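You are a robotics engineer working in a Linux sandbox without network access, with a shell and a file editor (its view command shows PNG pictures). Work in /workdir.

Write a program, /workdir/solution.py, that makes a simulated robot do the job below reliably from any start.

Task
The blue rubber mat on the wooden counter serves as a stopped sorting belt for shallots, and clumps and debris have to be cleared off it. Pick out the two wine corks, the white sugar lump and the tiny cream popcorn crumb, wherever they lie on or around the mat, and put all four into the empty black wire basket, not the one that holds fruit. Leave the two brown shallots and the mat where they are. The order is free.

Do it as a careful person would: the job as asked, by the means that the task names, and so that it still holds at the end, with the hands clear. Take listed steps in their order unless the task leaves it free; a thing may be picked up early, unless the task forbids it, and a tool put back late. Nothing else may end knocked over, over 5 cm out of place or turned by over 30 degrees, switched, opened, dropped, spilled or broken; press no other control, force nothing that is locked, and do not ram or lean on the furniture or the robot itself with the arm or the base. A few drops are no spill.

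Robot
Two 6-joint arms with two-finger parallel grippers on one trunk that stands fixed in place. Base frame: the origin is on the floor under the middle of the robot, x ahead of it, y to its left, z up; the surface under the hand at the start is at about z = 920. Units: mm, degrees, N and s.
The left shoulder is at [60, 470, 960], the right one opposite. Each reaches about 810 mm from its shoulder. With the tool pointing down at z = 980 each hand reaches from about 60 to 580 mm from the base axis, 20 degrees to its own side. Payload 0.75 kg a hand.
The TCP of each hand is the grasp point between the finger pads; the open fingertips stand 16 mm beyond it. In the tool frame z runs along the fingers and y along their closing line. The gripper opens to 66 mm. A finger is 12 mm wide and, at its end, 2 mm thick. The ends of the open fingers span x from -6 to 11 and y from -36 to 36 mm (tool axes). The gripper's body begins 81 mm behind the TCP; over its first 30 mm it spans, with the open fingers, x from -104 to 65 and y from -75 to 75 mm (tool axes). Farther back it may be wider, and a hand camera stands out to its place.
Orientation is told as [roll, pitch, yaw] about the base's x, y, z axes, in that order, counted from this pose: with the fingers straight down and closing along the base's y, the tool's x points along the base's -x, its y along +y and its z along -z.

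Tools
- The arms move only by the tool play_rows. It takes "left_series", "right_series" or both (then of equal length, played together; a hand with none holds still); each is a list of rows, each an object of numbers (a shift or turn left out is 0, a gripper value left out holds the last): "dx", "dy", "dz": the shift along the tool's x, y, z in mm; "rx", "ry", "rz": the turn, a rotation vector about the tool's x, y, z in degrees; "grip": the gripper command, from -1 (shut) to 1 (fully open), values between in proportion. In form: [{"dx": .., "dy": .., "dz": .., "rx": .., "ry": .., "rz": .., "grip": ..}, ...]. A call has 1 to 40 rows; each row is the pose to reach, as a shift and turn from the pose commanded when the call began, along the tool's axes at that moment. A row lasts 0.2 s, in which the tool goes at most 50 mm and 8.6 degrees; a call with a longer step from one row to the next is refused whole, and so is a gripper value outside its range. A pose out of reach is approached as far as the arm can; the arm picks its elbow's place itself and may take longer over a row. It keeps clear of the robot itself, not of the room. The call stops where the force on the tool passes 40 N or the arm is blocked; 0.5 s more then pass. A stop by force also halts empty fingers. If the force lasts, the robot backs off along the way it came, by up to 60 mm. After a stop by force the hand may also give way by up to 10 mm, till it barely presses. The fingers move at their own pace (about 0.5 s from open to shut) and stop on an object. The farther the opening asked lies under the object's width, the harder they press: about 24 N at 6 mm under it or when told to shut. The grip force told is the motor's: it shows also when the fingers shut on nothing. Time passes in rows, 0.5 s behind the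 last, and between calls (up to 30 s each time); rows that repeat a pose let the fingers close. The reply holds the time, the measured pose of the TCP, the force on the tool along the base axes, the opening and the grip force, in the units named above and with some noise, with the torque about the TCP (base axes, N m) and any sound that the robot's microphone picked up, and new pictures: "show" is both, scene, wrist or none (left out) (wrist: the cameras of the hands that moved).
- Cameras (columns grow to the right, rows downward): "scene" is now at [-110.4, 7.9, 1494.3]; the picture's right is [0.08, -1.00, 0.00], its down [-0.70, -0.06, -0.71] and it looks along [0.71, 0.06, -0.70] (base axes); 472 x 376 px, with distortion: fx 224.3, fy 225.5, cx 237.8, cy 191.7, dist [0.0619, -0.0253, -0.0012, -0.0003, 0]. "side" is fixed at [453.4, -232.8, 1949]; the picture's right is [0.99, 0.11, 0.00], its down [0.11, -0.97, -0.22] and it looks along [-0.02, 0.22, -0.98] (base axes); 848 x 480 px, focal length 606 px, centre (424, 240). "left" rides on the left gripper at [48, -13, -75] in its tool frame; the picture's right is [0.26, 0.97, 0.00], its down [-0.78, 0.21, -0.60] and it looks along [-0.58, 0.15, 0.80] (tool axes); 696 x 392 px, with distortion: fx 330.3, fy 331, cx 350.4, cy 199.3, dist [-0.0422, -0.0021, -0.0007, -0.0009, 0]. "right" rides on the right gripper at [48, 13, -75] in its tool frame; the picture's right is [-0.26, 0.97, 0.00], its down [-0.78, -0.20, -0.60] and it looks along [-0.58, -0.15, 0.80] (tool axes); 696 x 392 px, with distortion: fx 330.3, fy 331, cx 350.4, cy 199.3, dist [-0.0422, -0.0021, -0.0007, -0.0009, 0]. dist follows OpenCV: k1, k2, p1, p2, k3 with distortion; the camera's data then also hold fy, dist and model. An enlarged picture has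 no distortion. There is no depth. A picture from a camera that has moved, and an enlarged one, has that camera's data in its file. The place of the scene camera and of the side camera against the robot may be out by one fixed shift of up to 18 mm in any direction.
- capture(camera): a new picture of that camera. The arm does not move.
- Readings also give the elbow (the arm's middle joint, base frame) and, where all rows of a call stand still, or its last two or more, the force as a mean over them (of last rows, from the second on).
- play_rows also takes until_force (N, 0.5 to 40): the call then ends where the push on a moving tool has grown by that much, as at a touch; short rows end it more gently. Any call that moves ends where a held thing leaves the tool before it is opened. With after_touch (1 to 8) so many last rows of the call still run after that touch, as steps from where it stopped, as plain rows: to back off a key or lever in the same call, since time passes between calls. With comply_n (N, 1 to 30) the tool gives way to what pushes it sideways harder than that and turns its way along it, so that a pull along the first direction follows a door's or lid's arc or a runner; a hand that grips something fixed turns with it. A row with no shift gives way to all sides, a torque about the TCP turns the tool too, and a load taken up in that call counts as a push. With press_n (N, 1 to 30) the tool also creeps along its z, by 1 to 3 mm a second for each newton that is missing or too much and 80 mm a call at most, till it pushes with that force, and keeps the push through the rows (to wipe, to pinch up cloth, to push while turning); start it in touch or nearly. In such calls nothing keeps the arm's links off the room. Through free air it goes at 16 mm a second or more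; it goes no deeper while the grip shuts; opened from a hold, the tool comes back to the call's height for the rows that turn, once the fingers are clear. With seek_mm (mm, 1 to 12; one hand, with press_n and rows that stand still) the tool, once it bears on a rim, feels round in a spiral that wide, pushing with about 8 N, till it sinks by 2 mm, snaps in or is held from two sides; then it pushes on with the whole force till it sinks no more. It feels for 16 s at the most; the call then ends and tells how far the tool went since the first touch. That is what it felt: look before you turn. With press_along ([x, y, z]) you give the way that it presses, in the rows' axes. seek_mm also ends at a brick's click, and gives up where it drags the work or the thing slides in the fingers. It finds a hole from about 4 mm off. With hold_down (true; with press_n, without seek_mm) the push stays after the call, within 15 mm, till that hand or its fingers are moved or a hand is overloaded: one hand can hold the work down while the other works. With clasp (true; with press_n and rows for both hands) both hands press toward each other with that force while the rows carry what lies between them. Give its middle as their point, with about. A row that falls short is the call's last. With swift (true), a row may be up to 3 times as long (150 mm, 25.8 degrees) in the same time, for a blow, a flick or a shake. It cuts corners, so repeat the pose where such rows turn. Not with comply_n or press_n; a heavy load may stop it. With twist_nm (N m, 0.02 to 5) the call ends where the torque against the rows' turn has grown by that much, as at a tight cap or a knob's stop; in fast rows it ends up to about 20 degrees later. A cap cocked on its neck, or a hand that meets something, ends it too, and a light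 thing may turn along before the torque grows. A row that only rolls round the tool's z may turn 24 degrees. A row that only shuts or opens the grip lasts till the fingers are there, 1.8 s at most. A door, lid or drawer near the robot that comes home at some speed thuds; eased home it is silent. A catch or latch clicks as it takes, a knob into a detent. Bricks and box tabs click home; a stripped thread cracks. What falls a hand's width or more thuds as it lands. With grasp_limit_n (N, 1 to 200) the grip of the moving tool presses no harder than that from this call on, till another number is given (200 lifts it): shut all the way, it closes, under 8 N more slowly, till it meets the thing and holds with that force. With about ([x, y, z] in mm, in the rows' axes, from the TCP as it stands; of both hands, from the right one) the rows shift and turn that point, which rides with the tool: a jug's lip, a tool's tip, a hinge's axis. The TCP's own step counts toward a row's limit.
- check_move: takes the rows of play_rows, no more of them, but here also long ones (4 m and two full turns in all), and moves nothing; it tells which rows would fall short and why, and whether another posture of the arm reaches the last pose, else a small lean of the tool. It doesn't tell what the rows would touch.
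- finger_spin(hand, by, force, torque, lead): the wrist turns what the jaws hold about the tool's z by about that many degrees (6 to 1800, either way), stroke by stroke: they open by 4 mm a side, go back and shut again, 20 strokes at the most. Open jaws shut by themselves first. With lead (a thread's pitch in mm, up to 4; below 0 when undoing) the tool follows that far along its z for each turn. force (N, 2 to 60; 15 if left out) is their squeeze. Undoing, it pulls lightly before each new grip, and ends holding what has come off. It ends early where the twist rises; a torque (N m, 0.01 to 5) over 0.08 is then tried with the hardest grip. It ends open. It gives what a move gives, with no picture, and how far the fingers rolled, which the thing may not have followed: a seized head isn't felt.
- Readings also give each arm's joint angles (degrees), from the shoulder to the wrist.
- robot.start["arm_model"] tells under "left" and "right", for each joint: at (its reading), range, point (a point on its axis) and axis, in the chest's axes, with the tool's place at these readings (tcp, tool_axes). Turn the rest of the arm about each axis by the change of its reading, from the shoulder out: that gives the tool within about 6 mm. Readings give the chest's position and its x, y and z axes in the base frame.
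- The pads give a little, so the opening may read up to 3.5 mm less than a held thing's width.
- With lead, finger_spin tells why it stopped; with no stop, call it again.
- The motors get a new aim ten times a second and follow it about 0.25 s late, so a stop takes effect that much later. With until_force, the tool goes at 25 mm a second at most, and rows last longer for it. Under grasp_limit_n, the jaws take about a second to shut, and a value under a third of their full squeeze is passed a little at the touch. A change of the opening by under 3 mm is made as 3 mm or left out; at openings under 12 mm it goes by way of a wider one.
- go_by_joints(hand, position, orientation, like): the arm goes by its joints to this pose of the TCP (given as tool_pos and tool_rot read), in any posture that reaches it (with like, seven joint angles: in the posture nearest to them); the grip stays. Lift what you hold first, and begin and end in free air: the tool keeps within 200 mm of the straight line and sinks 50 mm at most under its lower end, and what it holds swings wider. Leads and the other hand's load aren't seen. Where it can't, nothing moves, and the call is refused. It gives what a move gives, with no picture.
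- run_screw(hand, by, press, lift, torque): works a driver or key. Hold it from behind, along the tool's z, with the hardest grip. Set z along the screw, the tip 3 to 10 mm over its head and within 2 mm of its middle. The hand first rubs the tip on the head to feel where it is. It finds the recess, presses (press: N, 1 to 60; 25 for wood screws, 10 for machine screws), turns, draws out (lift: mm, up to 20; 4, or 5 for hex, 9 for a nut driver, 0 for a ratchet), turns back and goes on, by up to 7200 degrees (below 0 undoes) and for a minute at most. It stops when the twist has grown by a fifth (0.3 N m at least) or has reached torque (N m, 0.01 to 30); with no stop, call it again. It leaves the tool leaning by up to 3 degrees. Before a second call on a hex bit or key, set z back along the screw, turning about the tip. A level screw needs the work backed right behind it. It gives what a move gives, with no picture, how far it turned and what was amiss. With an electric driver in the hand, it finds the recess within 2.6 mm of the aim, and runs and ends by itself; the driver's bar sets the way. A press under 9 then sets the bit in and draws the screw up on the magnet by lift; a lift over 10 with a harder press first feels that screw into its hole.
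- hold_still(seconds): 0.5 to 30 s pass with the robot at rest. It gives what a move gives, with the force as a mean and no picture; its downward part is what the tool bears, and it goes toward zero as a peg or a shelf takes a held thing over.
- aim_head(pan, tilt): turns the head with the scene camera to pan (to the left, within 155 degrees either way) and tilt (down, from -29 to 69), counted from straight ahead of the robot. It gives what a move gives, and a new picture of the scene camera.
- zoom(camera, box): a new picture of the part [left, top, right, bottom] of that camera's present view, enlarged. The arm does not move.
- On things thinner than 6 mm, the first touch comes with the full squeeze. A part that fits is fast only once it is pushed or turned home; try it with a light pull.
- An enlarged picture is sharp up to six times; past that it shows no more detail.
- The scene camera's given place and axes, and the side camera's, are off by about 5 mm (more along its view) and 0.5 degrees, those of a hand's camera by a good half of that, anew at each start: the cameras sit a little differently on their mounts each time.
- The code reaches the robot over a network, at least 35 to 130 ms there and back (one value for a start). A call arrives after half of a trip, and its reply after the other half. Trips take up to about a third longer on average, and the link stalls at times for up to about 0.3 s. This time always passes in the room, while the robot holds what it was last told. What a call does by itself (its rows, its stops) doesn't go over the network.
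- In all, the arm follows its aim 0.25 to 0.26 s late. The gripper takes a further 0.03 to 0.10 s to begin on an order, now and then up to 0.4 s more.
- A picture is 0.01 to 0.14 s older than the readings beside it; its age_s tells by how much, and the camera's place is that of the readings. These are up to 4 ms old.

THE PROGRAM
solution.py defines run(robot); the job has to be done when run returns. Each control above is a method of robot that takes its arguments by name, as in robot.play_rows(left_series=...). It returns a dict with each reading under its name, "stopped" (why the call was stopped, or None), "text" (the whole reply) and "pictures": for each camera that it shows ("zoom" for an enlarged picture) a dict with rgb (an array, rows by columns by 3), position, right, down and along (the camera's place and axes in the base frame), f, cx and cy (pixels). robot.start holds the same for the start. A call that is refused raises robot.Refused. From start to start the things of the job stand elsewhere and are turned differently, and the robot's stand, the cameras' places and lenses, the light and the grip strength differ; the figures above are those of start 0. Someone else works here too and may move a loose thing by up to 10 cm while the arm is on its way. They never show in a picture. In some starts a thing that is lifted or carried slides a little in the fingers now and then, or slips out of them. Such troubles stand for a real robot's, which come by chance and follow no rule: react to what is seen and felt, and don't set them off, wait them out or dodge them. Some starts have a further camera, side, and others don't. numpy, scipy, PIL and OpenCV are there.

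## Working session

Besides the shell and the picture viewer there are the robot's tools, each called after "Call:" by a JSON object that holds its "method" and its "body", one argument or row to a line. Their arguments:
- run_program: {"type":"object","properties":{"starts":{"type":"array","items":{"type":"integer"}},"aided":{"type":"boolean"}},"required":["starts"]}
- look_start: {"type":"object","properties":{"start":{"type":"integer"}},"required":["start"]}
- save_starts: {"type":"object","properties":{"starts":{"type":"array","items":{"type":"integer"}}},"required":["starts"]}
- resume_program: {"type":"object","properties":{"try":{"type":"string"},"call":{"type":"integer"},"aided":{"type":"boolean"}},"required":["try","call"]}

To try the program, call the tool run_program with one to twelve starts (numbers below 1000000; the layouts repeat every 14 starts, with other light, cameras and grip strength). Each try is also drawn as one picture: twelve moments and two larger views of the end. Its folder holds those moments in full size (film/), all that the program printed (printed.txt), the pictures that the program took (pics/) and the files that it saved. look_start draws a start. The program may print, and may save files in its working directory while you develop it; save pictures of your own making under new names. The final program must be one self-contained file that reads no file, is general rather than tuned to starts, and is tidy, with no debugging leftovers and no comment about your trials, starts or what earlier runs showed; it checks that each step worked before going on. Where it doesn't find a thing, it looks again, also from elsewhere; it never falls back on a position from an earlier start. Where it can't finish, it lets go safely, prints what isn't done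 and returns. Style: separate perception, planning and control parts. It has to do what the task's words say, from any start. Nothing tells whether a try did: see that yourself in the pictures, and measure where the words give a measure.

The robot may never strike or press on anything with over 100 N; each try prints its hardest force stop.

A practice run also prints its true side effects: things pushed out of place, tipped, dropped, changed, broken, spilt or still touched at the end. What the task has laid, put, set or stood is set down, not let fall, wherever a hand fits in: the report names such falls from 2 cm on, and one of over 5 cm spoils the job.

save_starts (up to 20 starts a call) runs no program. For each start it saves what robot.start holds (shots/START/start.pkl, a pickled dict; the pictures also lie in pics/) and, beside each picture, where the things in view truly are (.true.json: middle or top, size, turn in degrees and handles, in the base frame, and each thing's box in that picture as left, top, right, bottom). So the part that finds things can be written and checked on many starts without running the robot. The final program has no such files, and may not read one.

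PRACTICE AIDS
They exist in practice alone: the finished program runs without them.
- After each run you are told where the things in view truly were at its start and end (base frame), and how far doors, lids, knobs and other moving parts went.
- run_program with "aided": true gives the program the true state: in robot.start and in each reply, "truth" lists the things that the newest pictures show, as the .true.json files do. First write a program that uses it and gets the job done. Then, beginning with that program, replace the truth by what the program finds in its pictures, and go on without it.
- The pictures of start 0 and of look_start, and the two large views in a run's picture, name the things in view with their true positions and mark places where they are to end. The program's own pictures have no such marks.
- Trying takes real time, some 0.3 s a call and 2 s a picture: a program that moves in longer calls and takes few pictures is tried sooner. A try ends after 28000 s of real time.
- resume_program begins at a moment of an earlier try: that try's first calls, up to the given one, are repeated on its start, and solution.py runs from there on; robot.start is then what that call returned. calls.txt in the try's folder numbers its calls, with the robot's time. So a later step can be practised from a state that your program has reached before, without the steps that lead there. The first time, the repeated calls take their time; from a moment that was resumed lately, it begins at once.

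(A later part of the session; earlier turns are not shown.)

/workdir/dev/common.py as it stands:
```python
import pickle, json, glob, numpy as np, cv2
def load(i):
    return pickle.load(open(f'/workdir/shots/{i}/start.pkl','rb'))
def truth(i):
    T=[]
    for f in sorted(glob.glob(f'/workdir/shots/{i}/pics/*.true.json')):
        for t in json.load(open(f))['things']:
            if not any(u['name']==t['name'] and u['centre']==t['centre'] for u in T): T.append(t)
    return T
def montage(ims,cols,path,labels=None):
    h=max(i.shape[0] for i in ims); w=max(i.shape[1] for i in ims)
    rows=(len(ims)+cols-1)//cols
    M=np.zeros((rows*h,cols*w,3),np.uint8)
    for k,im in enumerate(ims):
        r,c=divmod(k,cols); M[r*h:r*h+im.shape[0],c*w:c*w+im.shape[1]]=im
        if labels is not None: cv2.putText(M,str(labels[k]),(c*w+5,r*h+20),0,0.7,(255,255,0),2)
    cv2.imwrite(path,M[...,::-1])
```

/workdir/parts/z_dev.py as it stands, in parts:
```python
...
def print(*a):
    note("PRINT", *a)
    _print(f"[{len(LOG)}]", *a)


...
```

```bash
cd /workdir; cat parts/c_planning.py
```

```text
# ======================================================================================
# Planning
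# ======================================================================================

LEANS = np.arange(-15, 56, 5)
LEAST_CLEARANCE = 2.5
TIP_CLEARANCE = 3.5  # fingertips that rub on the ground close in jerks
OVER_THE_RIM = RIM_Z + 35
WAY_IN = np.linspace(1, 0, 10) ** 1.2  # the share of an approach that is still to go at each of its points


def wall_distances():
    """The distance to the wire basket's wall, by radius and by height over the counter, in half millimetres."""
    free = np.ones((600, 600), np.uint8)
    cv2.polylines(free, [np.round(2 * (BASKET_WALL - [0, COUNTER_Z]))[:, ::-1].astype(np.int32)], False, 0)
    return ndimage.distance_transform_edt(free) / 2 - 3


WALL_DISTANCE = wall_distances()


@dataclass
class Load:
    """A thing in the fingers: as it lay, and the tool pose that took it."""
    thing: Thing
    place: np.ndarray
    yaw: float
    lean: float
    width: float

    def in_tool_frame(self, points):
        return (points - self.place) @ tool_axes(self.yaw, self.lean)


@dataclass
class Reach:
    """A straight way from a stand-off to the pose where a thing is taken or let go."""
    hand: str
    path: np.ndarray
    opening: float
    cost: float
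    load: Load

    @property
    def standoff(self):
        return self.path[0]


@dataclass
class Transfer:
    pick: Reach
    taker: str  # the hand for which the thing is set down on the mat, or None if it goes to the basket
    cost: float
    difficulty: float  # the share of the cost that comes from where the thing lies


def combinations(*choices):
    """Every combination of the choices, as one array for each."""
    picks = np.meshgrid(*[np.arange(len(choice)) for choice in choices], indexing="ij")
    return [np.asarray(choice, float)[pick.ravel()] for choice, pick in zip(choices, picks)]


def beyond(value, scale):
    return (np.maximum(value, 0) / scale) ** 2


def from_above(joints, reach, rise):
    """Paths that come down on postures by about this much, mostly by the shoulder, at this distance from it."""
    return joints - np.multiply.outer(WAY_IN, [[0, np.degrees(np.arcsin(rise / reach)) - 1.5, 2, 0, 0, 0]])


def strain(joints):
    """The cost of a nearly straight elbow, and of a wrist rolled far round."""
    return beyond(STRAIGHT_ELBOW + 42 - joints[..., 2], 9) + beyond(np.abs(joints[..., 5]) - 90, 40)


def crowding(clearance):
    return beyond(18 - clearance, 5) + 5 * np.maximum(LEAST_CLEARANCE + 2 - clearance, 0)


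class Planner:
    def __init__(self, world, calibrations):
        self.world, self.calibrations = world, calibrations
        self.allowance = 0.0  # by how much a hand may graze things where it finds no way otherwise

    def kinematics(self, hand):
        return self.calibrations[hand].kinematics

    def clearance(self, hand, joints, opening, load=None, but=None, landing=False):
        """The least gap between an arm and the things round it. When landing, the fingers may be low."""
        elbow, wrist, tcp, axes = self.kinematics(hand).chain(joints)
        fingers = both_fingers(FINGER_BALLS[:, :3], np.broadcast_to(opening, joints.shape[:-1]))
        carried = np.zeros((0, 4)) if load is None else load.thing.balls
        rigid = np.vstack([carried[:, :3] if load is None else load.in_tool_frame(carried[:, :3]),
                           BODY_BALLS[hand][:, :3]])
        on_tool = np.concatenate([fingers, np.broadcast_to(rigid, joints.shape[:-1] + rigid.shape)], -2)
        forearm = wrist[..., None, :] + np.array([[0.15], [0.3], [0.45], [0.6]]) * (elbow - wrist)[..., None, :]
        centres = np.concatenate([tcp[..., None, :] + on_tool @ transposed(axes), forearm], -2)
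        radii = np.r_[FINGER_BALLS[:, 3], FINGER_BALLS[:, 3], carried[:, 3], BODY_BALLS[hand][:, 3], 38, 38, 30, 30]
        above = centres[..., 2] - MAT_Z
        if landing:
            above[..., :2 * len(FINGER_BALLS) + len(carried)] = np.inf
        return (np.minimum(above, self.distance(centres, but) + self.allowance) - radii).min(-1)

    def distance(self, points, but):
        """The distance from points to the baskets and the small things."""
        world = self.world
        x, y, z = flat = points.reshape(-1, 3).T
        cells = np.clip(2 * np.array([np.hypot(x - world.basket[0], y - world.basket[1]), z - COUNTER_Z]), 0, 599)
        nearest = WALL_DISTANCE[tuple(cells.astype(int))]
        if world.fruit is not None:
            aside = np.hypot(x - world.fruit[0], y - world.fruit[1]) - FRUIT_BASKET_RADIUS
            nearest = np.minimum(nearest, np.maximum(aside, z - FRUIT_BASKET_TOP))
        balls = np.vstack([np.zeros((1, 4))] + [thing.balls for thing in world.loose if thing is not but]
                          + [thing.balls for thing in world.stored])
        low = z < MAT_Z + 95
        if low.any():
            nearest[low] = np.minimum(nearest[low], (cdist(balls[:, :3], flat.T[low]) - balls[:, 3:]).min(0))
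        return nearest.reshape(points.shape[:-1])

    def cheapest(self, hand, propose, ranges, way_in, **around):
        """Search ranges of choices for the best tool pose with a clear way to it.

        propose(choices) gives tool places, tool axes, openings and costs; way_in(joints) gives the paths
        to such poses. Returns (choice, joint path, cost), or None if even the best is too tight.
        """
        kinematics, random = self.kinematics(hand), np.random.default_rng(0)
        low, high = np.transpose(ranges)
        choices = random.uniform(low, high, (50 * 2 ** len(ranges) + 1000, len(ranges)))
        for spread, first_cut in ((0.1, 800), (0.06, 300), (0.03, 300), (0.015, 200), (0, 200)):
            places, axes, openings, costs = propose(choices.T)
            ends = kinematics.joints(places, axes)
            guesses = np.where(within_limits(ends), costs + strain(ends), np.inf)
            kept = np.argsort(guesses)[:min(first_cut, np.isfinite(guesses).sum())]
            if not len(kept):
                return None
            gaps = self.clearance(hand, ends[kept], openings[kept], landing=True, **around)
            kept = kept[np.argsort(guesses[kept] + crowding(gaps))[:first_cut // 6]]
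            paths = way_in(ends[kept])
            gaps = self.clearance(hand, paths, openings[kept], landing=True, **around).min(0)
            totals = np.where(within_limits(paths).all(0), costs[kept] + strain(paths).max(0) + crowding(gaps), np.inf)
            order = np.argsort(totals)
            leaders = choices[kept[order[:12]]]
            offspring = random.normal(np.repeat(leaders, 40, 0), spread * (high - low))
            choices = np.vstack([leaders, np.clip(offspring, low, high)])
        best = order[0]
        if gaps[best] < LEAST_CLEARANCE or not np.isfinite(totals[best]):
            return None
        return leaders[0], paths[:, best], totals[best]

    def pick(self, hand, thing, lean_wish=None, like=None, failures=()):
        """The best way for a hand to take a thing, or None. It keeps close to an earlier plan that it is like."""
        shape, towards = thing.shape, bearing(hand, thing.foot)

        def propose(choices):
            yaws, leans, spares = choices
            axes = tool_axes(yaws, leans)
            lowest = (axes[:, 2] @ (FINGER_PROFILE - PADS).T).min(1)
            heights = np.maximum(shape.height / 2, TIP_CLEARANCE - lowest)
            places = thing.foot + np.outer(heights, [0, 0, 1]) - axes @ PADS
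            askew = np.min([np.abs((yaws - thing.yaw - face) % 180 - 90) for face in shape.faces] or [0 * yaws], 0)
            costs = (beyond(np.abs(leans - 10) - 10, 16) + ((yaws - towards) / 70) ** 2 + beyond(26 - spares, 10)
                     + np.where(askew > 22, np.inf, (askew / 8) ** 2))
            if lean_wish is not None:
                costs += ((leans - lean_wish) / 8) ** 2
            if like is not None:
                costs += np.minimum(((yaws - like.load.yaw) / 8) ** 2, 3)
            for failed in failures:
                costs += 6 * (failed.hand == hand) * np.exp(-((yaws - failed.load.yaw) / 25) ** 2)
            return places, axes, np.ptp(axes[:, :, 1] @ thing.points.T, axis=1) + spares, costs

        def along_the_fingers(joints):
            places, axes = self.kinematics(hand).pose(joints)
            return self.kinematics(hand).joints(places - np.multiply.outer(75 * WAY_IN, axes[:, :, 2]), axes)

        ranges = [(towards - 120, towards + 120), LEANS[[0, -1]], (11, 26)]
        best = self.cheapest(hand, propose, ranges, along_the_fingers, but=thing)
        if best is None:
            return None
        choice, path, cost = best
        place, _, opening, _ = (value[0] for value in propose(choice[:, None]))
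        return Reach(hand, path, min(opening, FULL_OPENING), cost,
                     Load(thing, place, choice[0], choice[1], opening - choice[2]))

    def lift(self, reach):
        """The path by which to leave a pick: upright if there is room, to keep the load off the counter's edge."""
        hand, load = reach.hand, reach.load
        upright = from_above(reach.path[-1], length(load.place - SHOULDER[hand]), 65)[:, 0]
        gaps = self.clearance(hand, np.array([upright, reach.path]), load.width, load, load.thing, landing=True).min(1)
        return upright if gaps[0] >= min(15, gaps[1] - 0.5) and within_limits(upright).all() else reach.path

    def put(self, hand, load, centre, half, site, rise, tilt_scale, failures, leans=(-15, 55), drops=(-12, 28)):
        """The best way to set a load down within half a square's side of a centre, or None.

        site(spots) gives the height of the ground at spots, and their costs. The tool may be spun about
        its own axis, and may let go a little above the ground, where there is no room otherwise.
        """
        towards, opening = bearing(hand, centre), load.width + 12
        middle = load.in_tool_frame(load.thing.middle)
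        tips = both_fingers(FINGER_PROFILE, opening)
        points = load.in_tool_frame(load.thing.points)

        def propose(choices):
            spots, (yaws, leans, spins, drops) = choices[:2].T, choices[2:]
            spins, drops = np.sign(spins) * np.maximum(np.abs(spins) - 10, 0), np.maximum(drops, 1)
            axes = tool_axes(yaws, leans) @ turn(2, spins)
            ground, costs = site(spots)
            bottoms = (axes[:, 2] @ points.T).min(1)
            heights = drops - np.minimum(bottoms, (axes[:, 2] @ tips.T).min(1) + 1 - TIP_CLEARANCE)
            places, falls = at_height(spots - apply(axes, middle)[:, :2], ground + heights), heights + bottoms
            tilts = np.degrees(np.arccos(np.clip(axes[:, 2] @ tool_axes(0, load.lean)[2], -1, 1)))
            costs = (costs + (tilts / tilt_scale) ** 2 + beyond(leans - 20, 30) + ((yaws - towards) / 45) ** 2
                     + (spins / 25) ** 2 + (falls - 1) / 4 + beyond(np.minimum(falls, 28) - 12, 3))
            for failed in failures:
                costs += 15 * np.exp(-(length(spots - failed.load.thing.foot[:2]) / 25) ** 2)
            return places, axes, np.full(len(yaws), opening), costs

        ranges = [*(centre[:, None] + [-half, half]), (towards - 50, towards + 50), leans, (-55, 55), drops]
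        way_in = partial(from_above, reach=length(centre - SHOULDER[hand][:2]), rise=rise)
        best = self.cheapest(hand, propose, ranges, way_in, load=load, but=load.thing)
        if best is None:
            return None
        choice, path, cost = best
        spot, yaw, lean = choice[:2], choice[2], choice[3]
        resting = replace(load.thing, foot=at_height(spot, site(spot)[0]), yaw=load.thing.yaw + yaw - load.yaw)
        return Reach(hand, path, opening, cost, replace(load, thing=resting, yaw=yaw, lean=lean))

    def put_in_basket(self, hand, load, failures=()):
        """Low things go to the far side of the basket's floor and corks to its sides, to leave room for the rest."""
        centre = self.world.basket

        def site(spots):
            ahead, aside = ((spots - centre) @ turn(2, bearing(hand, centre))[:2, :2]).T
            out_of_the_way = np.abs(aside) if load.thing.kind == "cork" else ahead / 2
            return basket_ground_z(centre, spots), ((np.hypot(ahead, aside) - 28) / 14) ** 2 + 1 - out_of_the_way / 42

        put = partial(self.put, hand, load, centre, 58, site, OVER_THE_RIM - BASKET_FLOOR_Z, 14, failures)
        return put() or put(leans=(45, 80), drops=(15, 75))  # the hand does not fit in at the end of its reach

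    def put_on_mat(self, taker, hand, load, failures=()):
        """Set a load down in the open on the mat, where the taker gets at it easily."""
        mat = self.world.mat

        def site(spots):
            room = self.distance(at_height(spots, MAT_Z + 20), load.thing)
            costs = (beyond(length(spots - SHOULDER[taker][:2]) - 560, 50) + beyond(55 - room, 12)
                     + beyond(60 - mat.inset(spots), 20) + beyond(30 - mat.inset(spots), 2)
                     + beyond(RIM_RADIUS + 70 - length(spots - self.world.basket), 20))
            return MAT_Z, costs

        spots = Grid(mat.centre, MAT_HALF, 10).places.reshape(-1, 2)
        reach_costs = beyond(length(spots - SHOULDER[hand][:2]) - 600, 50)
        centre = spots[np.argmin(site(spots)[1] + reach_costs)]
        return self.put(hand, load, centre, 25, site, 60, 4 if load.thing.shape.height > 25 else 9, failures)

    def pick_and_put(self, hand, thing, put, failures=()):
        """A pick and a put that suit each other, as (cost, pick, put), or None."""
        options, wish = [], None
        for _ in range(2):
            pick = self.pick(hand, thing, wish, failures=failures)
            down = pick and put(hand, pick.load)
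            if down is None:
                break
            options.append((pick.cost + down.cost, pick, down))
            if abs(down.load.lean - pick.load.lean) < 4:
                break
            wish = down.load.lean
        return min(options, key=lambda option: option[0], default=None)

    def transfer(self, thing, failures):
        """How to begin moving a thing to the basket, or None."""
        taker, giver = sorted(HANDS, key=lambda hand: length(self.world.basket - SHOULDER[hand][:2]))
        options = []
        for hand in (taker, giver):
            direct = self.pick_and_put(hand, thing, self.put_in_basket, failures)
            if direct:
                options.append(Transfer(direct[1], None, direct[0], direct[1].cost))
                if hand == taker and direct[1].cost < 4:
                    return options[0]
        first = self.pick_and_put(giver, thing, partial(self.put_on_mat, taker), failures)
        if first and length(first[2].load.thing.foot - thing.foot) > 30:
            with self.world.supposing([other for other in self.world.loose if other is not thing]):
                second = self.pick_and_put(taker, first[2].load.thing, self.put_in_basket)
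            if second:
                options.append(Transfer(first[1], taker, first[1].cost + second[0] + 5, first[1].cost + second[1].cost))
        return min(options, key=lambda option: option.cost, default=None)

    def next_transfer(self, things, failures_at):
        """The first transfer that other debris does not hinder, or else the least hard, or None.

        Low things go first: they leave most room in the basket.
        """
        def rank(thing):
            return (self.world.misses_at(thing) // 2, thing.score < SURE, thing.kind == "cork",
                    length(thing.foot[:2] - self.world.basket))

        options = []
        for thing in sorted(things, key=rank):
            option = self.transfer(thing, failures_at(thing))
            if option is None:
                continue
            if option.difficulty < 7:
                return option
            with self.world.supposing([other for other in self.world.loose if other is thing or other not in things]):
                alone = self.transfer(thing, ())
            if alone is None or option.difficulty < alone.difficulty + 4:
                return option
            options.append(option)
        return min(options, key=lambda option: option.difficulty, default=None)

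    def look(self, hand, target, yaw_wish=0, lean_wish=0, height_wish=1100):
        """Joint angles from which a hand's camera sees a point ahead of the fingers, or None."""
        camera, towards = self.calibrations[hand].on_tool, bearing(hand, target)
        yaws, leans, heights, rows = combinations(towards + yaw_wish * np.array([1, 0.5, 0]), LEANS[:-2],
                                                  np.arange(OVER_THE_RIM + 25, 1230, 20), [50, 80, 110, 150, 190])
        axes = tool_axes(yaws, leans)
        sight = apply(axes @ camera.axes, camera.rays(np.c_[np.full(len(rows), camera.lens[0, 2]), rows]))
        lens = apply(axes, camera.place)
        places = target + sight * ((heights + lens[:, 2] - target[2]) / np.minimum(sight[:, 2], -0.25))[:, None] - lens
        joints = self.kinematics(hand).joints(places, axes)
        costs = (((yaws - towards - yaw_wish) / 30) ** 2 + ((leans - lean_wish) / 12) ** 2
                 + ((heights - height_wish) / 50) ** 2 + ((rows - 100) / 60) ** 2 + strain(joints))
        usable = within_limits(joints) & (sight[:, 2] < -0.25) & (length(places[:, :2] - SHOULDER[hand][:2]) > 200)
        usable &= (places[:, 0] > 200) & (self.clearance(hand, joints, FULL_OPENING) > 30)
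        return joints[np.where(usable, costs, np.inf).argmin()] if usable.any() else None

    def raised(self, hand, joints, height):
        """The arm swung up about its shoulder till the TCP is at least this high."""
        swung = joints - np.multiply.outer(np.arange(0, 60, 0.5), np.eye(6)[1])
        return swung[np.argmax(self.kinematics(hand).pose(swung)[0][:, 2] >= height)]

    def way_up(self, hand, joints, height):
        """Postures that raise the TCP to a height, and then bend the elbow if it is stretched.

        Shoulder and elbow turn the same way round meanwhile, so that their frictions cancel in the force reading.
        """
        flex = max(STRETCHED_ELBOW - joints[2], 0) * np.array([0, 0, 1, 0, -1, 0])
        top = self.raised(hand, joints + flex, height)
        return [joints, top - flex - [0, 0.7, 0.7, 0, 0, 0], top] if flex.any() else [joints, top]

    def route(self, hand, start, goal, opening, load=None):
        """The lowest clear way between two postures: up, across and down."""
        around = dict(opening=opening, load=load)
        wanted = min(22, self.clearance(hand, np.array([start, goal]), **around).min() - 1)
        best_gap, best = -np.inf, None
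        for heights in sorted(product((0, 1000, 1040, 1080, 1120, 1170), repeat=2), key=sum):
            path = np.array(self.way_up(hand, start, heights[0]) + self.way_up(hand, goal, heights[1])[::-1])
            gap = self.clearance(hand, self.kinematics(hand).subdivide(path, 12, 4), **around).min()
            if gap >= wanted:
                return path[1:]
            if gap > best_gap:
                best_gap, best = gap, path[1:]
        if best_gap < min(LEAST_CLEARANCE, wanted - 3):
            raise Trouble(f"no clear way for the {hand} hand")
        return best
```

```bash
cd /workdir; python3 - <<'E'
import glob,os,cv2,numpy as np,sys
sys.path.insert(0,'dev')
from common import montage
fs=sorted(glob.glob('runs/024_start111/pics/*_right.png'),key=lambda f:int(os.path.basename(f).split('_')[0]))[7:]
print(fs)
ims=[cv2.resize(np.ascontiguousarray(cv2.imread(f)[:260,200:500,::-1]),None,fx=1.5,fy=1.5,interpolation=cv2.INTER_CUBIC) for f in fs]
montage(ims,4,'/workdir/dev/view/m.png',[os.path.basename(f) for f in fs])
E
cat parts/z_dev.py | head -140
```

```text
['runs/024_start111/pics/095_right.png', 'runs/024_start111/pics/148_right.png', 'runs/024_start111/pics/169_right.png', 'runs/024_start111/pics/202_right.png', 'runs/024_start111/pics/224_right.png', 'runs/024_start111/pics/255_right.png', 'runs/024_start111/pics/275_right.png']


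# ---------------- development wrapper (not part of the final program) ----------------
import pickle, traceback, time, functools
np.set_printoptions(precision=1, suppress=True, linewidth=220)
LOG, LINES = [], []
NOW = [0.0]


def note(*a):
    LINES.append(f"[{len(LOG):3d} {NOW[0]:6.1f}] " + " ".join(str(x) for x in a))


_print = print
def print(*a):
    note("PRINT", *a)
    _print(f"[{len(LOG)}]", *a)


class Recorder:
    def __init__(self, robot):
        self._r, self.start, self.Refused = robot, robot.start, robot.Refused
        self._keep("start", {}, robot.start)

    def _keep(self, name, kw, r):
        d = {k: v for k, v in r.items() if k != "pictures"}
        d["pictures"] = {c: dict(p) for c, p in r.get("pictures", {}).items()}
        d["call"], d["kw"] = name, kw
        NOW[0] = r.get("time", NOW[0])
        LOG.append(d)
        if r.get("stopped"):
            note("STOPPED", r["stopped"], r.get("left_force"), r.get("right_force"))
        for line in r.get("text", "").split("\n"):
            if "sound" in line.lower() or "heard" in line.lower():
                note("SOUND", line)

    def __getattr__(self, name):
        f = getattr(self._r, name)
        def call(**kw):
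            r = f(**kw)
            self._keep(name, kw, r)
            return r
        return call


def tell(t):
    return f"{t.kind[:5]}{'' if t.shape.usual else '*'}({t.foot[0]:.0f},{t.foot[1]:.0f} y{t.yaw % 180:.0f} s{t.score:.2f})"


def tell_reach(r):
    if r is None:
        return None
    return (f"{r.hand} {tell(r.load.thing)} yaw {r.load.yaw:.0f} lean {r.load.lean:.0f} open {r.opening:.0f} "
            f"bend {r.path[:, 2].min() - 11.3:.0f} cost {r.cost:.1f}")


def after(cls, name, say):
    f = getattr(cls, name)
    @functools.wraps(f)
    def g(self, *a, **k):
        r = f(self, *a, **k)
        s = say(self, r, *a, **k)
        if s is not None:
            note(name, s)
        return r
    setattr(cls, name, g)


def before(cls, name, say):
    f = getattr(cls, name)
    @functools.wraps(f)
    def g(self, *a, **k):
        note(">" + name, say(self, *a, **k))
        return f(self, *a, **k)
    setattr(cls, name, g)


def err(arm, goal):
    return arm.kinematics.pose(arm.joints)[0] - arm.kinematics.pose(goal)[0]


_find = find_things
SEEN = []
def find_things(top, region, expected=()):
    r = _find(top, region, expected)
    SEEN.append(dict(n=len(LOG), cls=type(top).__name__, place=top.view.place, axes=top.view.axes, centre=top.grid.places.mean((0, 1)),
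                     mat=(JOB[0].world.mat.centre, JOB[0].world.mat.yaw), basket=JOB[0].world.basket,
                     found=[(SHAPES.index(t.shape), t.foot, t.yaw, t.score) for t in r]))
    note("found", type(top).__name__[:6], " ".join(map(tell, r)))
    return r
after(World, "see_basket", lambda s, r, *a: "STORED " + " ".join(map(tell, s.stored)))
before(Job, "search", lambda s: s.world.missing)
after(Job, "survey", lambda s, r, *a, **k: "MAP " + " ".join(map(tell, s.world.loose)) + " | stored " + " ".join(map(tell, s.world.stored)))
after(Job, "find_work", lambda s, r: f"{s.world.mat} basket {s.world.basket} fruit {s.world.fruit} head {s.head_calibration.values}")
after(Job, "sight_basket", lambda s, r, around, reach: f"{r[0]} {r[1]:.2f} from {around}" if r[1] < 0.45 or length(r[0] - around) > 2.5 else None)
after(Job, "calibrate", lambda s, r, h: f"{h} {s.calibrations[h].values} good {r and s.calibrations[h].fit()}/{len(s.calibrations[h].sightings)} cast {np.median(s.arms[h].balance.casts, 0) * 100} head {np.median(s.head.balance.casts, 0) * 100}")
before(Job, "line_up", lambda s, r: tell_reach(r))
after(Planner, "next_transfer", lambda s, r, *a: r and f"taker {r.taker} cost {r.cost:.1f} diff {r.difficulty:.1f}")
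after(Planner, "lift", lambda s, r, reach: "upright" if r is not reach.path else "BACK")
after(Arm, "approach", lambda s, r, p, t: f"{s.hand} err {err(s, p[-1])} joints {s.joints - p[-1]} force {LOG[-1][s.hand + '_force']}")
after(Arm, "grip", lambda s, r, *a, **k: f"{s.hand} {a} width {s.opening} force {LOG[-1][s.hand + '_grasp_force']}")
after(Arm, "follow", lambda s, r, p, *a, **k: f"{s.hand} to {s.kinematics.pose(np.atleast_2d(p)[-1])[0]} err {err(s, np.atleast_2d(p)[-1])} F {LOG[-1][s.hand + '_force']} w {s.opening}")
_approach = Arm.approach
JOB = []
def approach(self, path, tolerance):
    job = JOB[0]
    f = __import__("sys")._getframe(1)
    r = f.f_locals.get("reach")
    if r is not None:
        note("REACH", tell_reach(r), "tcp", job.planner.kinematics(self.hand).pose(path[-1])[0])
    result = _approach(self, path, tolerance)
    if DEV_PICTURES:
        job.head.zoom(job.planner.kinematics(self.hand).pose(path[-1])[0] + np.array([[-50, -50, -20], [50, 50, 60], [50, -50, 60], [-50, 50, -20]]))
        self.robot.capture(camera=self.hand)
    return result
Arm.approach = approach
DEV_PICTURES = False


def run(robot):
    t0 = time.process_time()
    try:
        job = Job(Recorder(robot))
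        JOB.append(job)
        job.run()
    except Exception:
        note(traceback.format_exc())
        _print(traceback.format_exc()[-900:])
    _print("cpu %.0f s, robot time %.0f s, calls %d" % (time.process_time() - t0, NOW[0], len(LOG)))
    open("log.txt", "w").write("\n".join(LINES) + "\n")
    pickle.dump(LOG, open("log.pkl", "wb"))
    pickle.dump(SEEN, open("seen.pkl", "wb"))
```

View /workdir/dev/view/m.png

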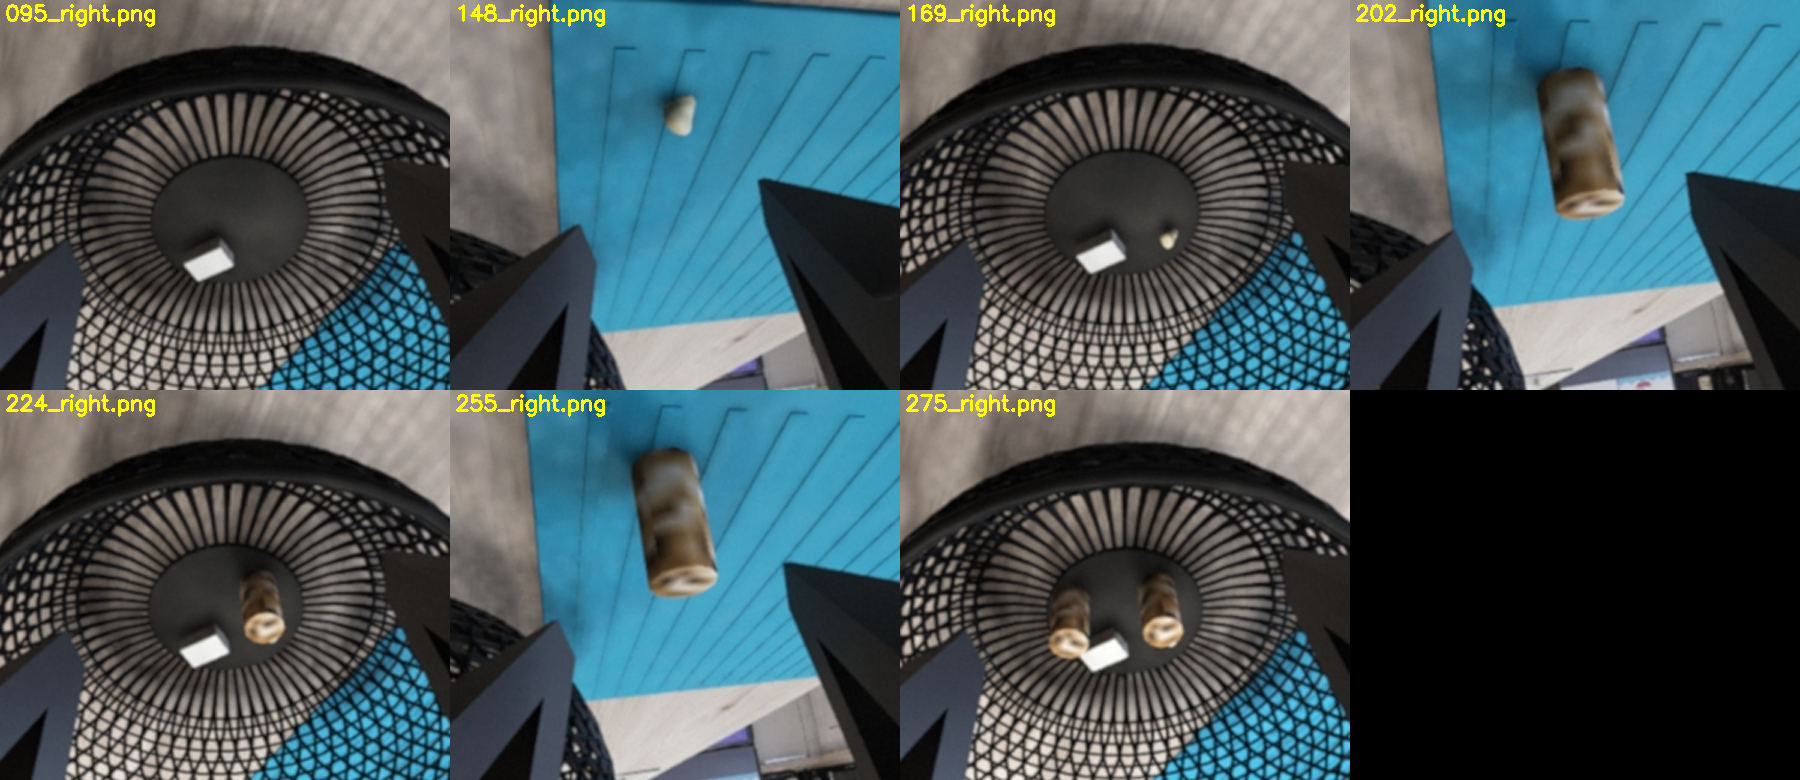

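```bash
cd /workdir; for s in 024_start104 024_start107 023_start1019; do echo == $s; grep -n -B12 -A2 "holds the" runs/$s/log.txt | cut -c1-200; done
```

```text
== 024_start104
120-[126  208.6] found Counte shall(662,180 y90 s0.91) cork(638,73 y0 s0.90) shall(460,176 y78 s0.88)
121-[126  208.6] survey MAP shall(662,180 y90 s0.91) cork(638,73 y0 s0.90) shall(460,176 y78 s0.88) | stored popco(556,-191 y148 s0.83) cork(584,-241 y153 s0.83) sugar(598,-201 y118 s0.80)
122-[126  208.6] next_transfer taker right cost 8.4 diff 2.4
123-[126  208.6] >line_up left cork(638,73 y0 s0.90) yaw -34 lean 42 open 48 bend 38 cost 2.1
124-[127  214.4] follow left to [ 576.8  108.9 1077.9] err [-2.3 -0.3  5.1] F [-16.4, 13.2, -5.5] w 48.0
125-[129  216.7] follow left to [ 584.1  103.7 1011.3] err [ 0.9 -0.6 -6.9] F [-17.8, 11.3, -4.0] w 48.0
126-[131  217.8] found Counte shall(662,181 y93 s0.89) cork(637,72 y0 s0.92)
127-[132  219.2] follow left to [ 582.7  103.4 1012.5] err [ 1.   0.2 -3.7] F [12.0, -8.6, -4.3] w 48.0
128-[132  219.2] REACH left cork(637,72 y0 s0.92) yaw -35 lean 42 open 48 bend 39 cost 2.0 tcp [631.7  76.  956.8]
129-[133  221.9] follow left to [620.6  76.8 960.5] err [ 0.7 -1.7 11.4] F [-23.6, 17.1, -4.8] w 48.0
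130-[133  221.9] approach left err [-2.2  0.4 15.4] joints [-0.2 -2.   1.4  0.7 -0.8 -0.8] force [-23.6, 17.1, -4.8]
131-[134  224.0] follow left to [ 582.7  103.4 1012.5] err [-0.8  0.1 -8.6] F [8.9, -5.9, -3.9] w 48.0
132:[134  224.0] PRINT Setback: something holds the left hand back from the cork.
133-[135  228.8] follow left to [ 260.  470. 1160.] err [ 1.   1.1 -0.1] F [10.2, -1.9, 8.8] w 48.0
134-[137  228.8] found Counte shall(460,176 y78 s0.88) shall(662,180 y90 s0.90) cork(638,73 y0 s0.90)
== 024_start107
89-[ 96  154.1] found Counte shall(680,204 y93 s0.91) sugar(523,113 y72 s0.91) shall(478,200 y78 s0.85) cork(505,61 y0 s0.93) cork(409,57 y0 s0.94)
90-[ 96  154.1] survey MAP shall(680,204 y93 s0.91) sugar(523,113 y72 s0.91) shall(478,200 y78 s0.85) cork(505,61 y0 s0.93) cork(409,57 y0 s0.94) | stored popco(561,-188 y33 s0.86)
91-[ 96  154.1] next_transfer taker None cost 11.7 diff 9.0
92-[ 96  154.1] >line_up right sugar(523,113 y72 s0.91) yaw 70 lean 52 open 45 bend 27 cost 9.0
93-[ 97  162.4] follow right to [ 489.6   31.4 1086. ] err [-0.3  3.3  1.6] F [-13.2, -13.1, -3.0] w 45.1
94-[ 99  164.9] follow right to [497.7  39.  993.5] err [ 0.6 -2.2 -7. ] F [-12.9, -9.6, -0.9] w 45.1
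95-[101  166.0] found Counte cork(505,64 y0 s0.94) shall(478,191 y75 s0.66)
96-[102  167.8] follow right to [496.6  39.6 993.5] err [-0.8 -0.4 -3.1] F [7.5, 6.6, -4.9] w 45.1
97-[102  167.8] REACH right sugar(523,113 y72 s0.91) yaw 68 lean 52 open 45 bend 29 cost 8.7 tcp [519.5 105.2 943.4]
98-[103  170.5] follow right to [517.1  90.6 950.8] err [ 1.6  1.9 11.5] F [-21.6, -21.1, -2.3] w 45.1
99-[103  170.5] approach right err [ 0.1 -2.  14.8] joints [-0.2 -1.8  1.4  1.  -0.6 -1.4] force [-21.6, -21.1, -2.3]
100-[104  172.8] follow right to [496.6  39.6 993.5] err [ 0.5 -0.4 -4.4] F [13.5, 14.0, -2.4] w 45.1
101:[104  172.8] PRINT Setback: something holds the right hand back from the sugar lump.
102-[105  178.3] follow right to [ 260. -470. 1160.] err [-2.8  0.1 -0.6] F [7.9, 1.6, 7.7] w 45.1
103-[107  178.3] found Counte shall(680,204 y93 s0.91) sugar(523,113 y72 s0.91) cork(409,57 y0 s0.94) cork(505,61 y0 s0.93) shall(478,200 y78 s0.85)
== 023_start1019
108-[112  185.1] survey MAP cork(310,57 y0 s0.94) cork(425,148 y0 s0.91) shall(595,291 y90 s0.89) sugar(415,57 y9 s0.91) shall(392,287 y81 s0.83) | stored popco(555,-102 y169 s0.76)
109-[112  185.1] next_transfer taker None cost 3.8 diff 2.7
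110-[112  185.1] >line_up right sugar(415,57 y9 s0.91) yaw 18 lean 26 open 48 bend 35 cost 2.7
111-[113  192.2] follow right to [ 367.9   24.8 1077.1] err [2.6 2.2 3. ] F [-11.5, -24.3, -11.9] w 48.6
112-[114  192.2] sight_basket [ 530.7 -120.8] 0.25 from [ 530.7 -120.8]
113-[115  194.5] follow right to [ 372.2   33.3 1010.7] err [-0.8  0.3 -3. ] F [-7.4, -16.7, -4.4] w 48.6
114-[117  195.6] found Counte cork(425,149 y0 s0.90) sugar(414,58 y9 s0.94)
115-[118  196.9] follow right to [ 370.8   33.4 1010.7] err [ 1.5 -0.  -4.7] F [5.7, 11.1, -2.5] w 48.6
116-[118  196.9] REACH right sugar(414,58 y9 s0.94) yaw 19 lean 26 open 48 bend 35 cost 2.8 tcp [410.8  56.9 944.8]
117-[119  199.6] follow right to [399.5  42.9 948. ] err [-2.5 -0.4 10.5] F [-10.7, -17.4, -2.4] w 48.6
118-[119  199.6] approach right err [-4.7 -1.1 15.4] joints [ 0.3 -2.1  1.2  0.2  0.   0. ] force [-10.7, -17.4, -2.4]
119-[120  201.6] follow right to [ 370.8   33.4 1010.7] err [-0.  -1.3 -6.6] F [0.5, -0.8, -9.3] w 48.6
120:[120  201.6] PRINT Setback: something holds the right hand back from the sugar lump.
121-[121  206.8] follow right to [ 260. -470. 1160.] err [ 0.9  0.3 -2.9] F [9.8, 0.7, 9.4] w 48.6
122-[123  206.8] found Counte cork(310,57 y0 s0.94) shall(595,291 y90 s0.89) shall(392,287 y81 s0.83) cork(425,148 y0 s0.91) sugar(415,57 y9 s0.91)
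```

```bash
cd /workdir; cat parts/a_geometry.py; cat build.sh
```

```text
"""Clear two corks, a sugar lump and a popcorn crumb off the mat into the empty wire basket.

The mat's known square is the common reference: the head camera and both arms are calibrated
against its edges, and all places are kept in that frame. What the hand at the basket cannot
reach, the other hand sets down for it on the mat. Units are mm, degrees and N.
"""
from collections import Counter
from contextlib import contextmanager
from dataclasses import dataclass, replace
from functools import partial
from itertools import product

import cv2
import numpy as np
from scipy import ndimage
from scipy.spatial.distance import cdist
from scipy.spatial.transform import Rotation


class Trouble(Exception):
    """A step did not work; the message says which."""


# ======================================================================================
# Models: the things, the arms and the gripper
# ======================================================================================

COUNTER_Z = 920.0
MAT_Z = 923.0
MAT_HALF = 180.0
BASKET_FLOOR_Z = 923.0
BASKET_FLOOR_RADIUS = 50.0
BASKET_WALL = np.array([[68, 926], [90, 935], [110, 953], [125, 981], [131, 1005], [134, 1027.0]])  # radius, z
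RIM_RADIUS, RIM_Z = BASKET_WALL[-1]
FRUIT_BASKET_RADIUS, FRUIT_BASKET_TOP = 175.0, 1058.0
WANTED = Counter({"cork": 2, "sugar lump": 1, "popcorn crumb": 1})

HANDS = ("left", "right")
SHOULDER = {"left": np.array([60.0, 470.0, 960.0]), "right": np.array([60.0, -470.0, 960.0])}
JOINT_SIGNS = {"left": np.array([-1, 1, 1, -1, 1, -1]), "right": np.ones(6)}
ELBOW_OFFSET = np.array([60.0, 0.0, 300.0])
UPPER_ARM, FOREARM, WRIST_TO_TCP = np.linalg.norm(ELBOW_OFFSET), 300.0, 199.7
STRAIGHT_ELBOW = np.degrees(np.arctan2(ELBOW_OFFSET[0], ELBOW_OFFSET[2]))
STRETCHED_ELBOW = STRAIGHT_ELBOW + 32  # below this, the joints' friction alone can read as a hard push
JOINT_LIMITS = np.array([[-120, -95, STRAIGHT_ELBOW + 19, -100, 15, -160], [120, 66, 165, 100, 121, 160]])
POINTING_DOWN = np.diag([-1.0, 1.0, -1.0])
FULL_OPENING = 66.0
FINGER_PROFILE = np.array([[-24, 2, -40], [-2, 2, 16], [9, 2, 16], [27, 2, -40.0]])
PADS = np.array([3.5, 0, 14])  # the point between the pads, which are at the very ends of the fingers
FINGER_OUTLINE = np.array([[15.5, 13.6, -16], [8.9, 0.1, 16.7], [-1.1, -0.3, 15.8], [-12.1, 2.6, -16]])


def turn(axis, degrees):
    """Rotation matrices about x (0), y (1) or z (2), for an angle or an array of angles."""
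    angle = np.radians(degrees)
    i, j = (axis + 1) % 3, (axis + 2) % 3
    matrix = np.zeros(np.shape(angle) + (3, 3))
    matrix[..., axis, axis] = 1
    matrix[..., i, i] = matrix[..., j, j] = np.cos(angle)
    matrix[..., j, i], matrix[..., i, j] = np.sin(angle), -np.sin(angle)
    return matrix


def rotation(vector):
    return Rotation.from_rotvec(vector, degrees=True).as_matrix()


def rotation_vector(matrix):
    return Rotation.from_matrix(matrix).as_rotvec(degrees=True)


def apply(matrix, vector):
    return (matrix @ np.asarray(vector, float)[..., None])[..., 0]


def transposed(matrix):
    return np.swapaxes(matrix, -1, -2)


def length(vector):
    return np.linalg.norm(vector, axis=-1)


def at_height(xy, z):
    xy = np.asarray(xy, float)
    return np.concatenate([xy, np.broadcast_to(z, xy.shape[:-1])[..., None]], -1)


def heading(degrees):
    return turn(2, degrees)[..., :2, 0]


def circle(radius, count=24):
    return radius * heading(np.arange(count) * 360 / count)


def bearing(hand, xy):
    """The direction in which a place lies from a shoulder."""
    away = np.asarray(xy)[..., :2] - SHOULDER[hand][:2]
    return np.degrees(np.arctan2(away[..., 1], away[..., 0]))


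def tool_axes(yaw, lean):
    """A tool with a level closing line whose fingers lean from straight down towards the yaw."""
    return turn(2, yaw) @ turn(1, -np.asarray(lean)) @ POINTING_DOWN


@dataclass(frozen=True, eq=False)
class Shape:
    """One way in which one kind of thing can rest, in a frame on the surface under its middle."""
    kind: str
    points: np.ndarray  # their convex hull is the thing
    balls: np.ndarray  # x, y, z and radius of balls that fill it
    faces: tuple  # directions along which it can be pinched; none for a round thing
    usual: bool = True

    @property
    def height(self):
        return self.points[:, 2].max()


def cylinder_points(radius, height):
    return np.vstack([at_height(circle(radius), z) for z in (0, height)])


def block(kind, size, usual):
    corners = np.array(list(product((-0.5, 0.5), (-0.5, 0.5), (0, 1)))) * size
    balls = np.c_[(corners + [0, 0, size[2] / 2]) / 2, np.full(8, 7.0)]
    return Shape(kind, corners, balls, (0, 90), usual)


def egg(kind, size, faces):
    rings = [at_height(circle(np.cos(a), 16), np.sin(a) + 1) for a in np.linspace(-1.4, 1.4, 9)]
    reach = (size[0] - size[1]) / 2
    balls = [[x, 0, size[2] / 2, size[1] / 2 + 1] for x in np.unique([-reach, 0, reach])]
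    return Shape(kind, np.vstack(rings) * size / 2, np.array(balls), faces)


SHAPES = (
    Shape("cork", cylinder_points(11, 42), np.array([[0, 0, z, 12.5] for z in (10, 22, 34)]), ()),
    Shape("cork", cylinder_points(11, 42)[:, ::-1] + [-21, 0, 11],
          np.array([[x, 0, 11, 12.5] for x in (-12, 0, 12)]), (90,), False),
    block("sugar lump", (27, 18, 12), True),
    block("sugar lump", (27, 12, 18), False),
    block("sugar lump", (18, 12, 27), False),
    egg("popcorn crumb", (11, 11, 11), ()),
    egg("shallot", (60, 32, 29), (90,)),
)


@dataclass(eq=False)
class Thing:
    shape: Shape
    foot: np.ndarray  # the point under its middle
    yaw: float = 0.0
    score: float = 0.0  # how well it matched its picture

    @property
    def kind(self):
        return self.shape.kind

    @property
    def middle(self):
        return self.foot + [0, 0, self.shape.height / 2]

    @property
    def points(self):
        return self.foot + self.shape.points @ turn(2, self.yaw).T

    @property
    def balls(self):
        balls = self.shape.balls
        return np.c_[self.foot + balls[:, :3] @ turn(2, self.yaw).T, balls[:, 3]]


@dataclass
class Mat:
    centre: np.ndarray
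    yaw: float

    def inset(self, xy):
        """How far places lie inside the nearest edge; negative off the mat."""
        local = (np.asarray(xy)[..., :2] - self.centre) @ turn(2, self.yaw)[:2, :2]
        return MAT_HALF - np.abs(local).max(-1)

    def surface_z(self, xy):
        return np.where(self.inset(xy) > 0, MAT_Z, COUNTER_Z)

    @property
    def normals(self):
        return heading(self.yaw + 90 * np.arange(4))

    def corners(self, margin=0.0):
        outward = self.normals + np.roll(self.normals, 1, 0)
        return at_height(self.centre + (MAT_HALF + margin) * outward, MAT_Z)


def basket_ground_z(centre, xy):
    """The height at which a small thing rests in the wire basket."""
    return BASKET_FLOOR_Z + 0.35 * np.maximum(length(xy[..., :2] - centre) + 8 - BASKET_FLOOR_RADIUS, 0)


class Kinematics:
    """One arm's geometry. Its errors are six joint offsets, a shift and a tilt of the shoulder."""

    def __init__(self, hand, errors=np.zeros(11)):
        self.hand = hand
        self.offsets = errors[:6]
        self.shoulder = SHOULDER[hand] + errors[6:9]
        self.base = rotation([errors[9], errors[10], 0])

    def chain(self, joints):
        """Elbow, wrist, TCP and tool axes, for joint angles of any batch shape."""
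        q = np.moveaxis(joints + self.offsets, -1, 0)
        upper = self.base @ turn(2, q[0]) @ turn(1, q[1])
        fore = upper @ turn(1, q[2])
        axes = fore @ turn(2, q[3]) @ turn(1, q[4]) @ turn(2, q[5])
        elbow = self.shoulder + upper @ ELBOW_OFFSET
        wrist = elbow + FOREARM * fore[..., 2]
        return elbow, wrist, wrist + WRIST_TO_TCP * axes[..., 2], axes

    def pose(self, joints):
        return self.chain(joints)[2:]

    def joints(self, place, axes):
        """Elbow-up joint angles for tool poses; a pose out of reach gives a straight elbow."""
        wrist = (place - WRIST_TO_TCP * axes[..., 2] - self.shoulder) @ self.base
        x, y, z = np.moveaxis(wrist, -1, 0)
        cosine = (length(wrist) ** 2 - UPPER_ARM ** 2 - FOREARM ** 2) / (2 * UPPER_ARM * FOREARM)
        bend = np.arccos(np.clip(cosine, -1, 1))
        slope = np.arctan2(np.hypot(x, y), z) - np.arctan2(FOREARM * np.sin(bend), UPPER_ARM + FOREARM * np.cos(bend))
        waist, slope, bend = np.degrees([np.arctan2(y, x), slope, bend])
        rest = transposed(self.base @ turn(2, waist) @ turn(1, slope + bend)) @ axes
        roll, pitch, spin = np.degrees([np.arctan2(rest[..., 1, 2], rest[..., 0, 2]),
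                                        np.arccos(np.clip(rest[..., 2, 2], -1, 1)),
                                        np.arctan2(rest[..., 2, 1], -rest[..., 2, 0])])
        return np.stack([waist, slope - STRAIGHT_ELBOW, bend + STRAIGHT_ELBOW, roll, pitch, spin], -1) - self.offsets

    def outlines(self, joints):
        """For the upper arm, the forearm and three parts of the gripper, points whose hull covers it."""
        elbow, wrist, tcp, axes = self.chain(joints)
        fingers = np.c_[both_fingers(FINGER_BALLS[:, :3], FULL_OPENING), np.tile(FINGER_BALLS[:, 3], 2)]
        body = BODY_BALLS[self.hand]
        parts = [np.array([[*self.shoulder, 60], [*elbow, 65]]), np.array([[*elbow, 45], [*wrist, 45]])]
        parts += [np.c_[tcp + balls[:, :3] @ axes.T, balls[:, 3] + 5] for balls in (fingers, body[:-3], body[-3:])]
        corners = np.vstack([np.eye(3), -np.eye(3), list(product((-0.6, 0.6), repeat=3))])
        return [(balls[:, None, :3] + balls[:, None, 3:] * corners).reshape(-1, 3) for balls in parts]

    def subdivide(self, path, step, angle):
        """The joint path with points added, so that no step of the tool is longer or turns more."""
        places, axes = self.pose(np.asarray(path))
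        turns = length(rotation_vector(transposed(axes[:-1]) @ axes[1:]))
        counts = np.ceil(np.maximum(length(np.diff(places, axis=0)) / step, turns / angle) + 1e-9).astype(int)
        pieces = [np.linspace(a, b, n + 1)[1:] for a, b, n in zip(path[:-1], path[1:], counts)]
        return np.vstack([path[0]] + pieces)


def within_limits(joints):
    return np.all((joints >= JOINT_LIMITS[0]) & (joints <= JOINT_LIMITS[1]), -1)


def finger_balls():
    """Balls that fill the finger on the +y side, with y counted from its pad."""
    balls = []
    for z in (15, 10, 4, -4, -14, -26, -40, -55, -68):
        back = min(16 - z, 70)
        radius, half_width = min(1 + 0.165 * back, 13), 5.5 + 0.33 * back
        for side in (-1, 0, 1):
            balls.append([3.5 - 0.03 * back + side * (half_width - radius), 0.07 * back + radius, z, radius])
    return np.array(balls)


def body_balls(hand):
    """Balls that fill the gripper's rail, its camera, its counterpiece and the wrist."""
    camera_y = -15 if hand == "left" else 15
    return np.array([[1, y, -92, 21] for y in range(-58, 59, 29)]
                    + [[20, 0, -93, 19], [-18, 0, -93, 19], [57, camera_y, -84, 16], [45, camera_y, -108, 18]]
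                    + [[-84, 0, -123, 33], [-48, 0, -130, 24]] + [[0, 0, z, 34] for z in (-130, -165, -200)], float)


FINGER_BALLS = finger_balls()
BODY_BALLS = {hand: body_balls(hand) for hand in HANDS}


def both_fingers(points, opening):
    """Points given for one finger, on both fingers at these openings, in the tool frame."""
    one = points + np.multiply.outer(np.asarray(opening) / 2, [[0, 1, 0]])
    return np.concatenate([one, one * [1, -1, 1]], -2)
#!/bin/bash
# build.sh [dev [extra]|final]: final.py from the parts; solution.py = final.py (+ dev tail)
cd /workdir; cat parts/[a-e]_*.py > dev/final.py
if [ "$1" = dev ]; then cat dev/final.py parts/z_dev.py $2 > solution.py; elif [ "$1" = final ]; then cp dev/final.py solution.py; fi
```

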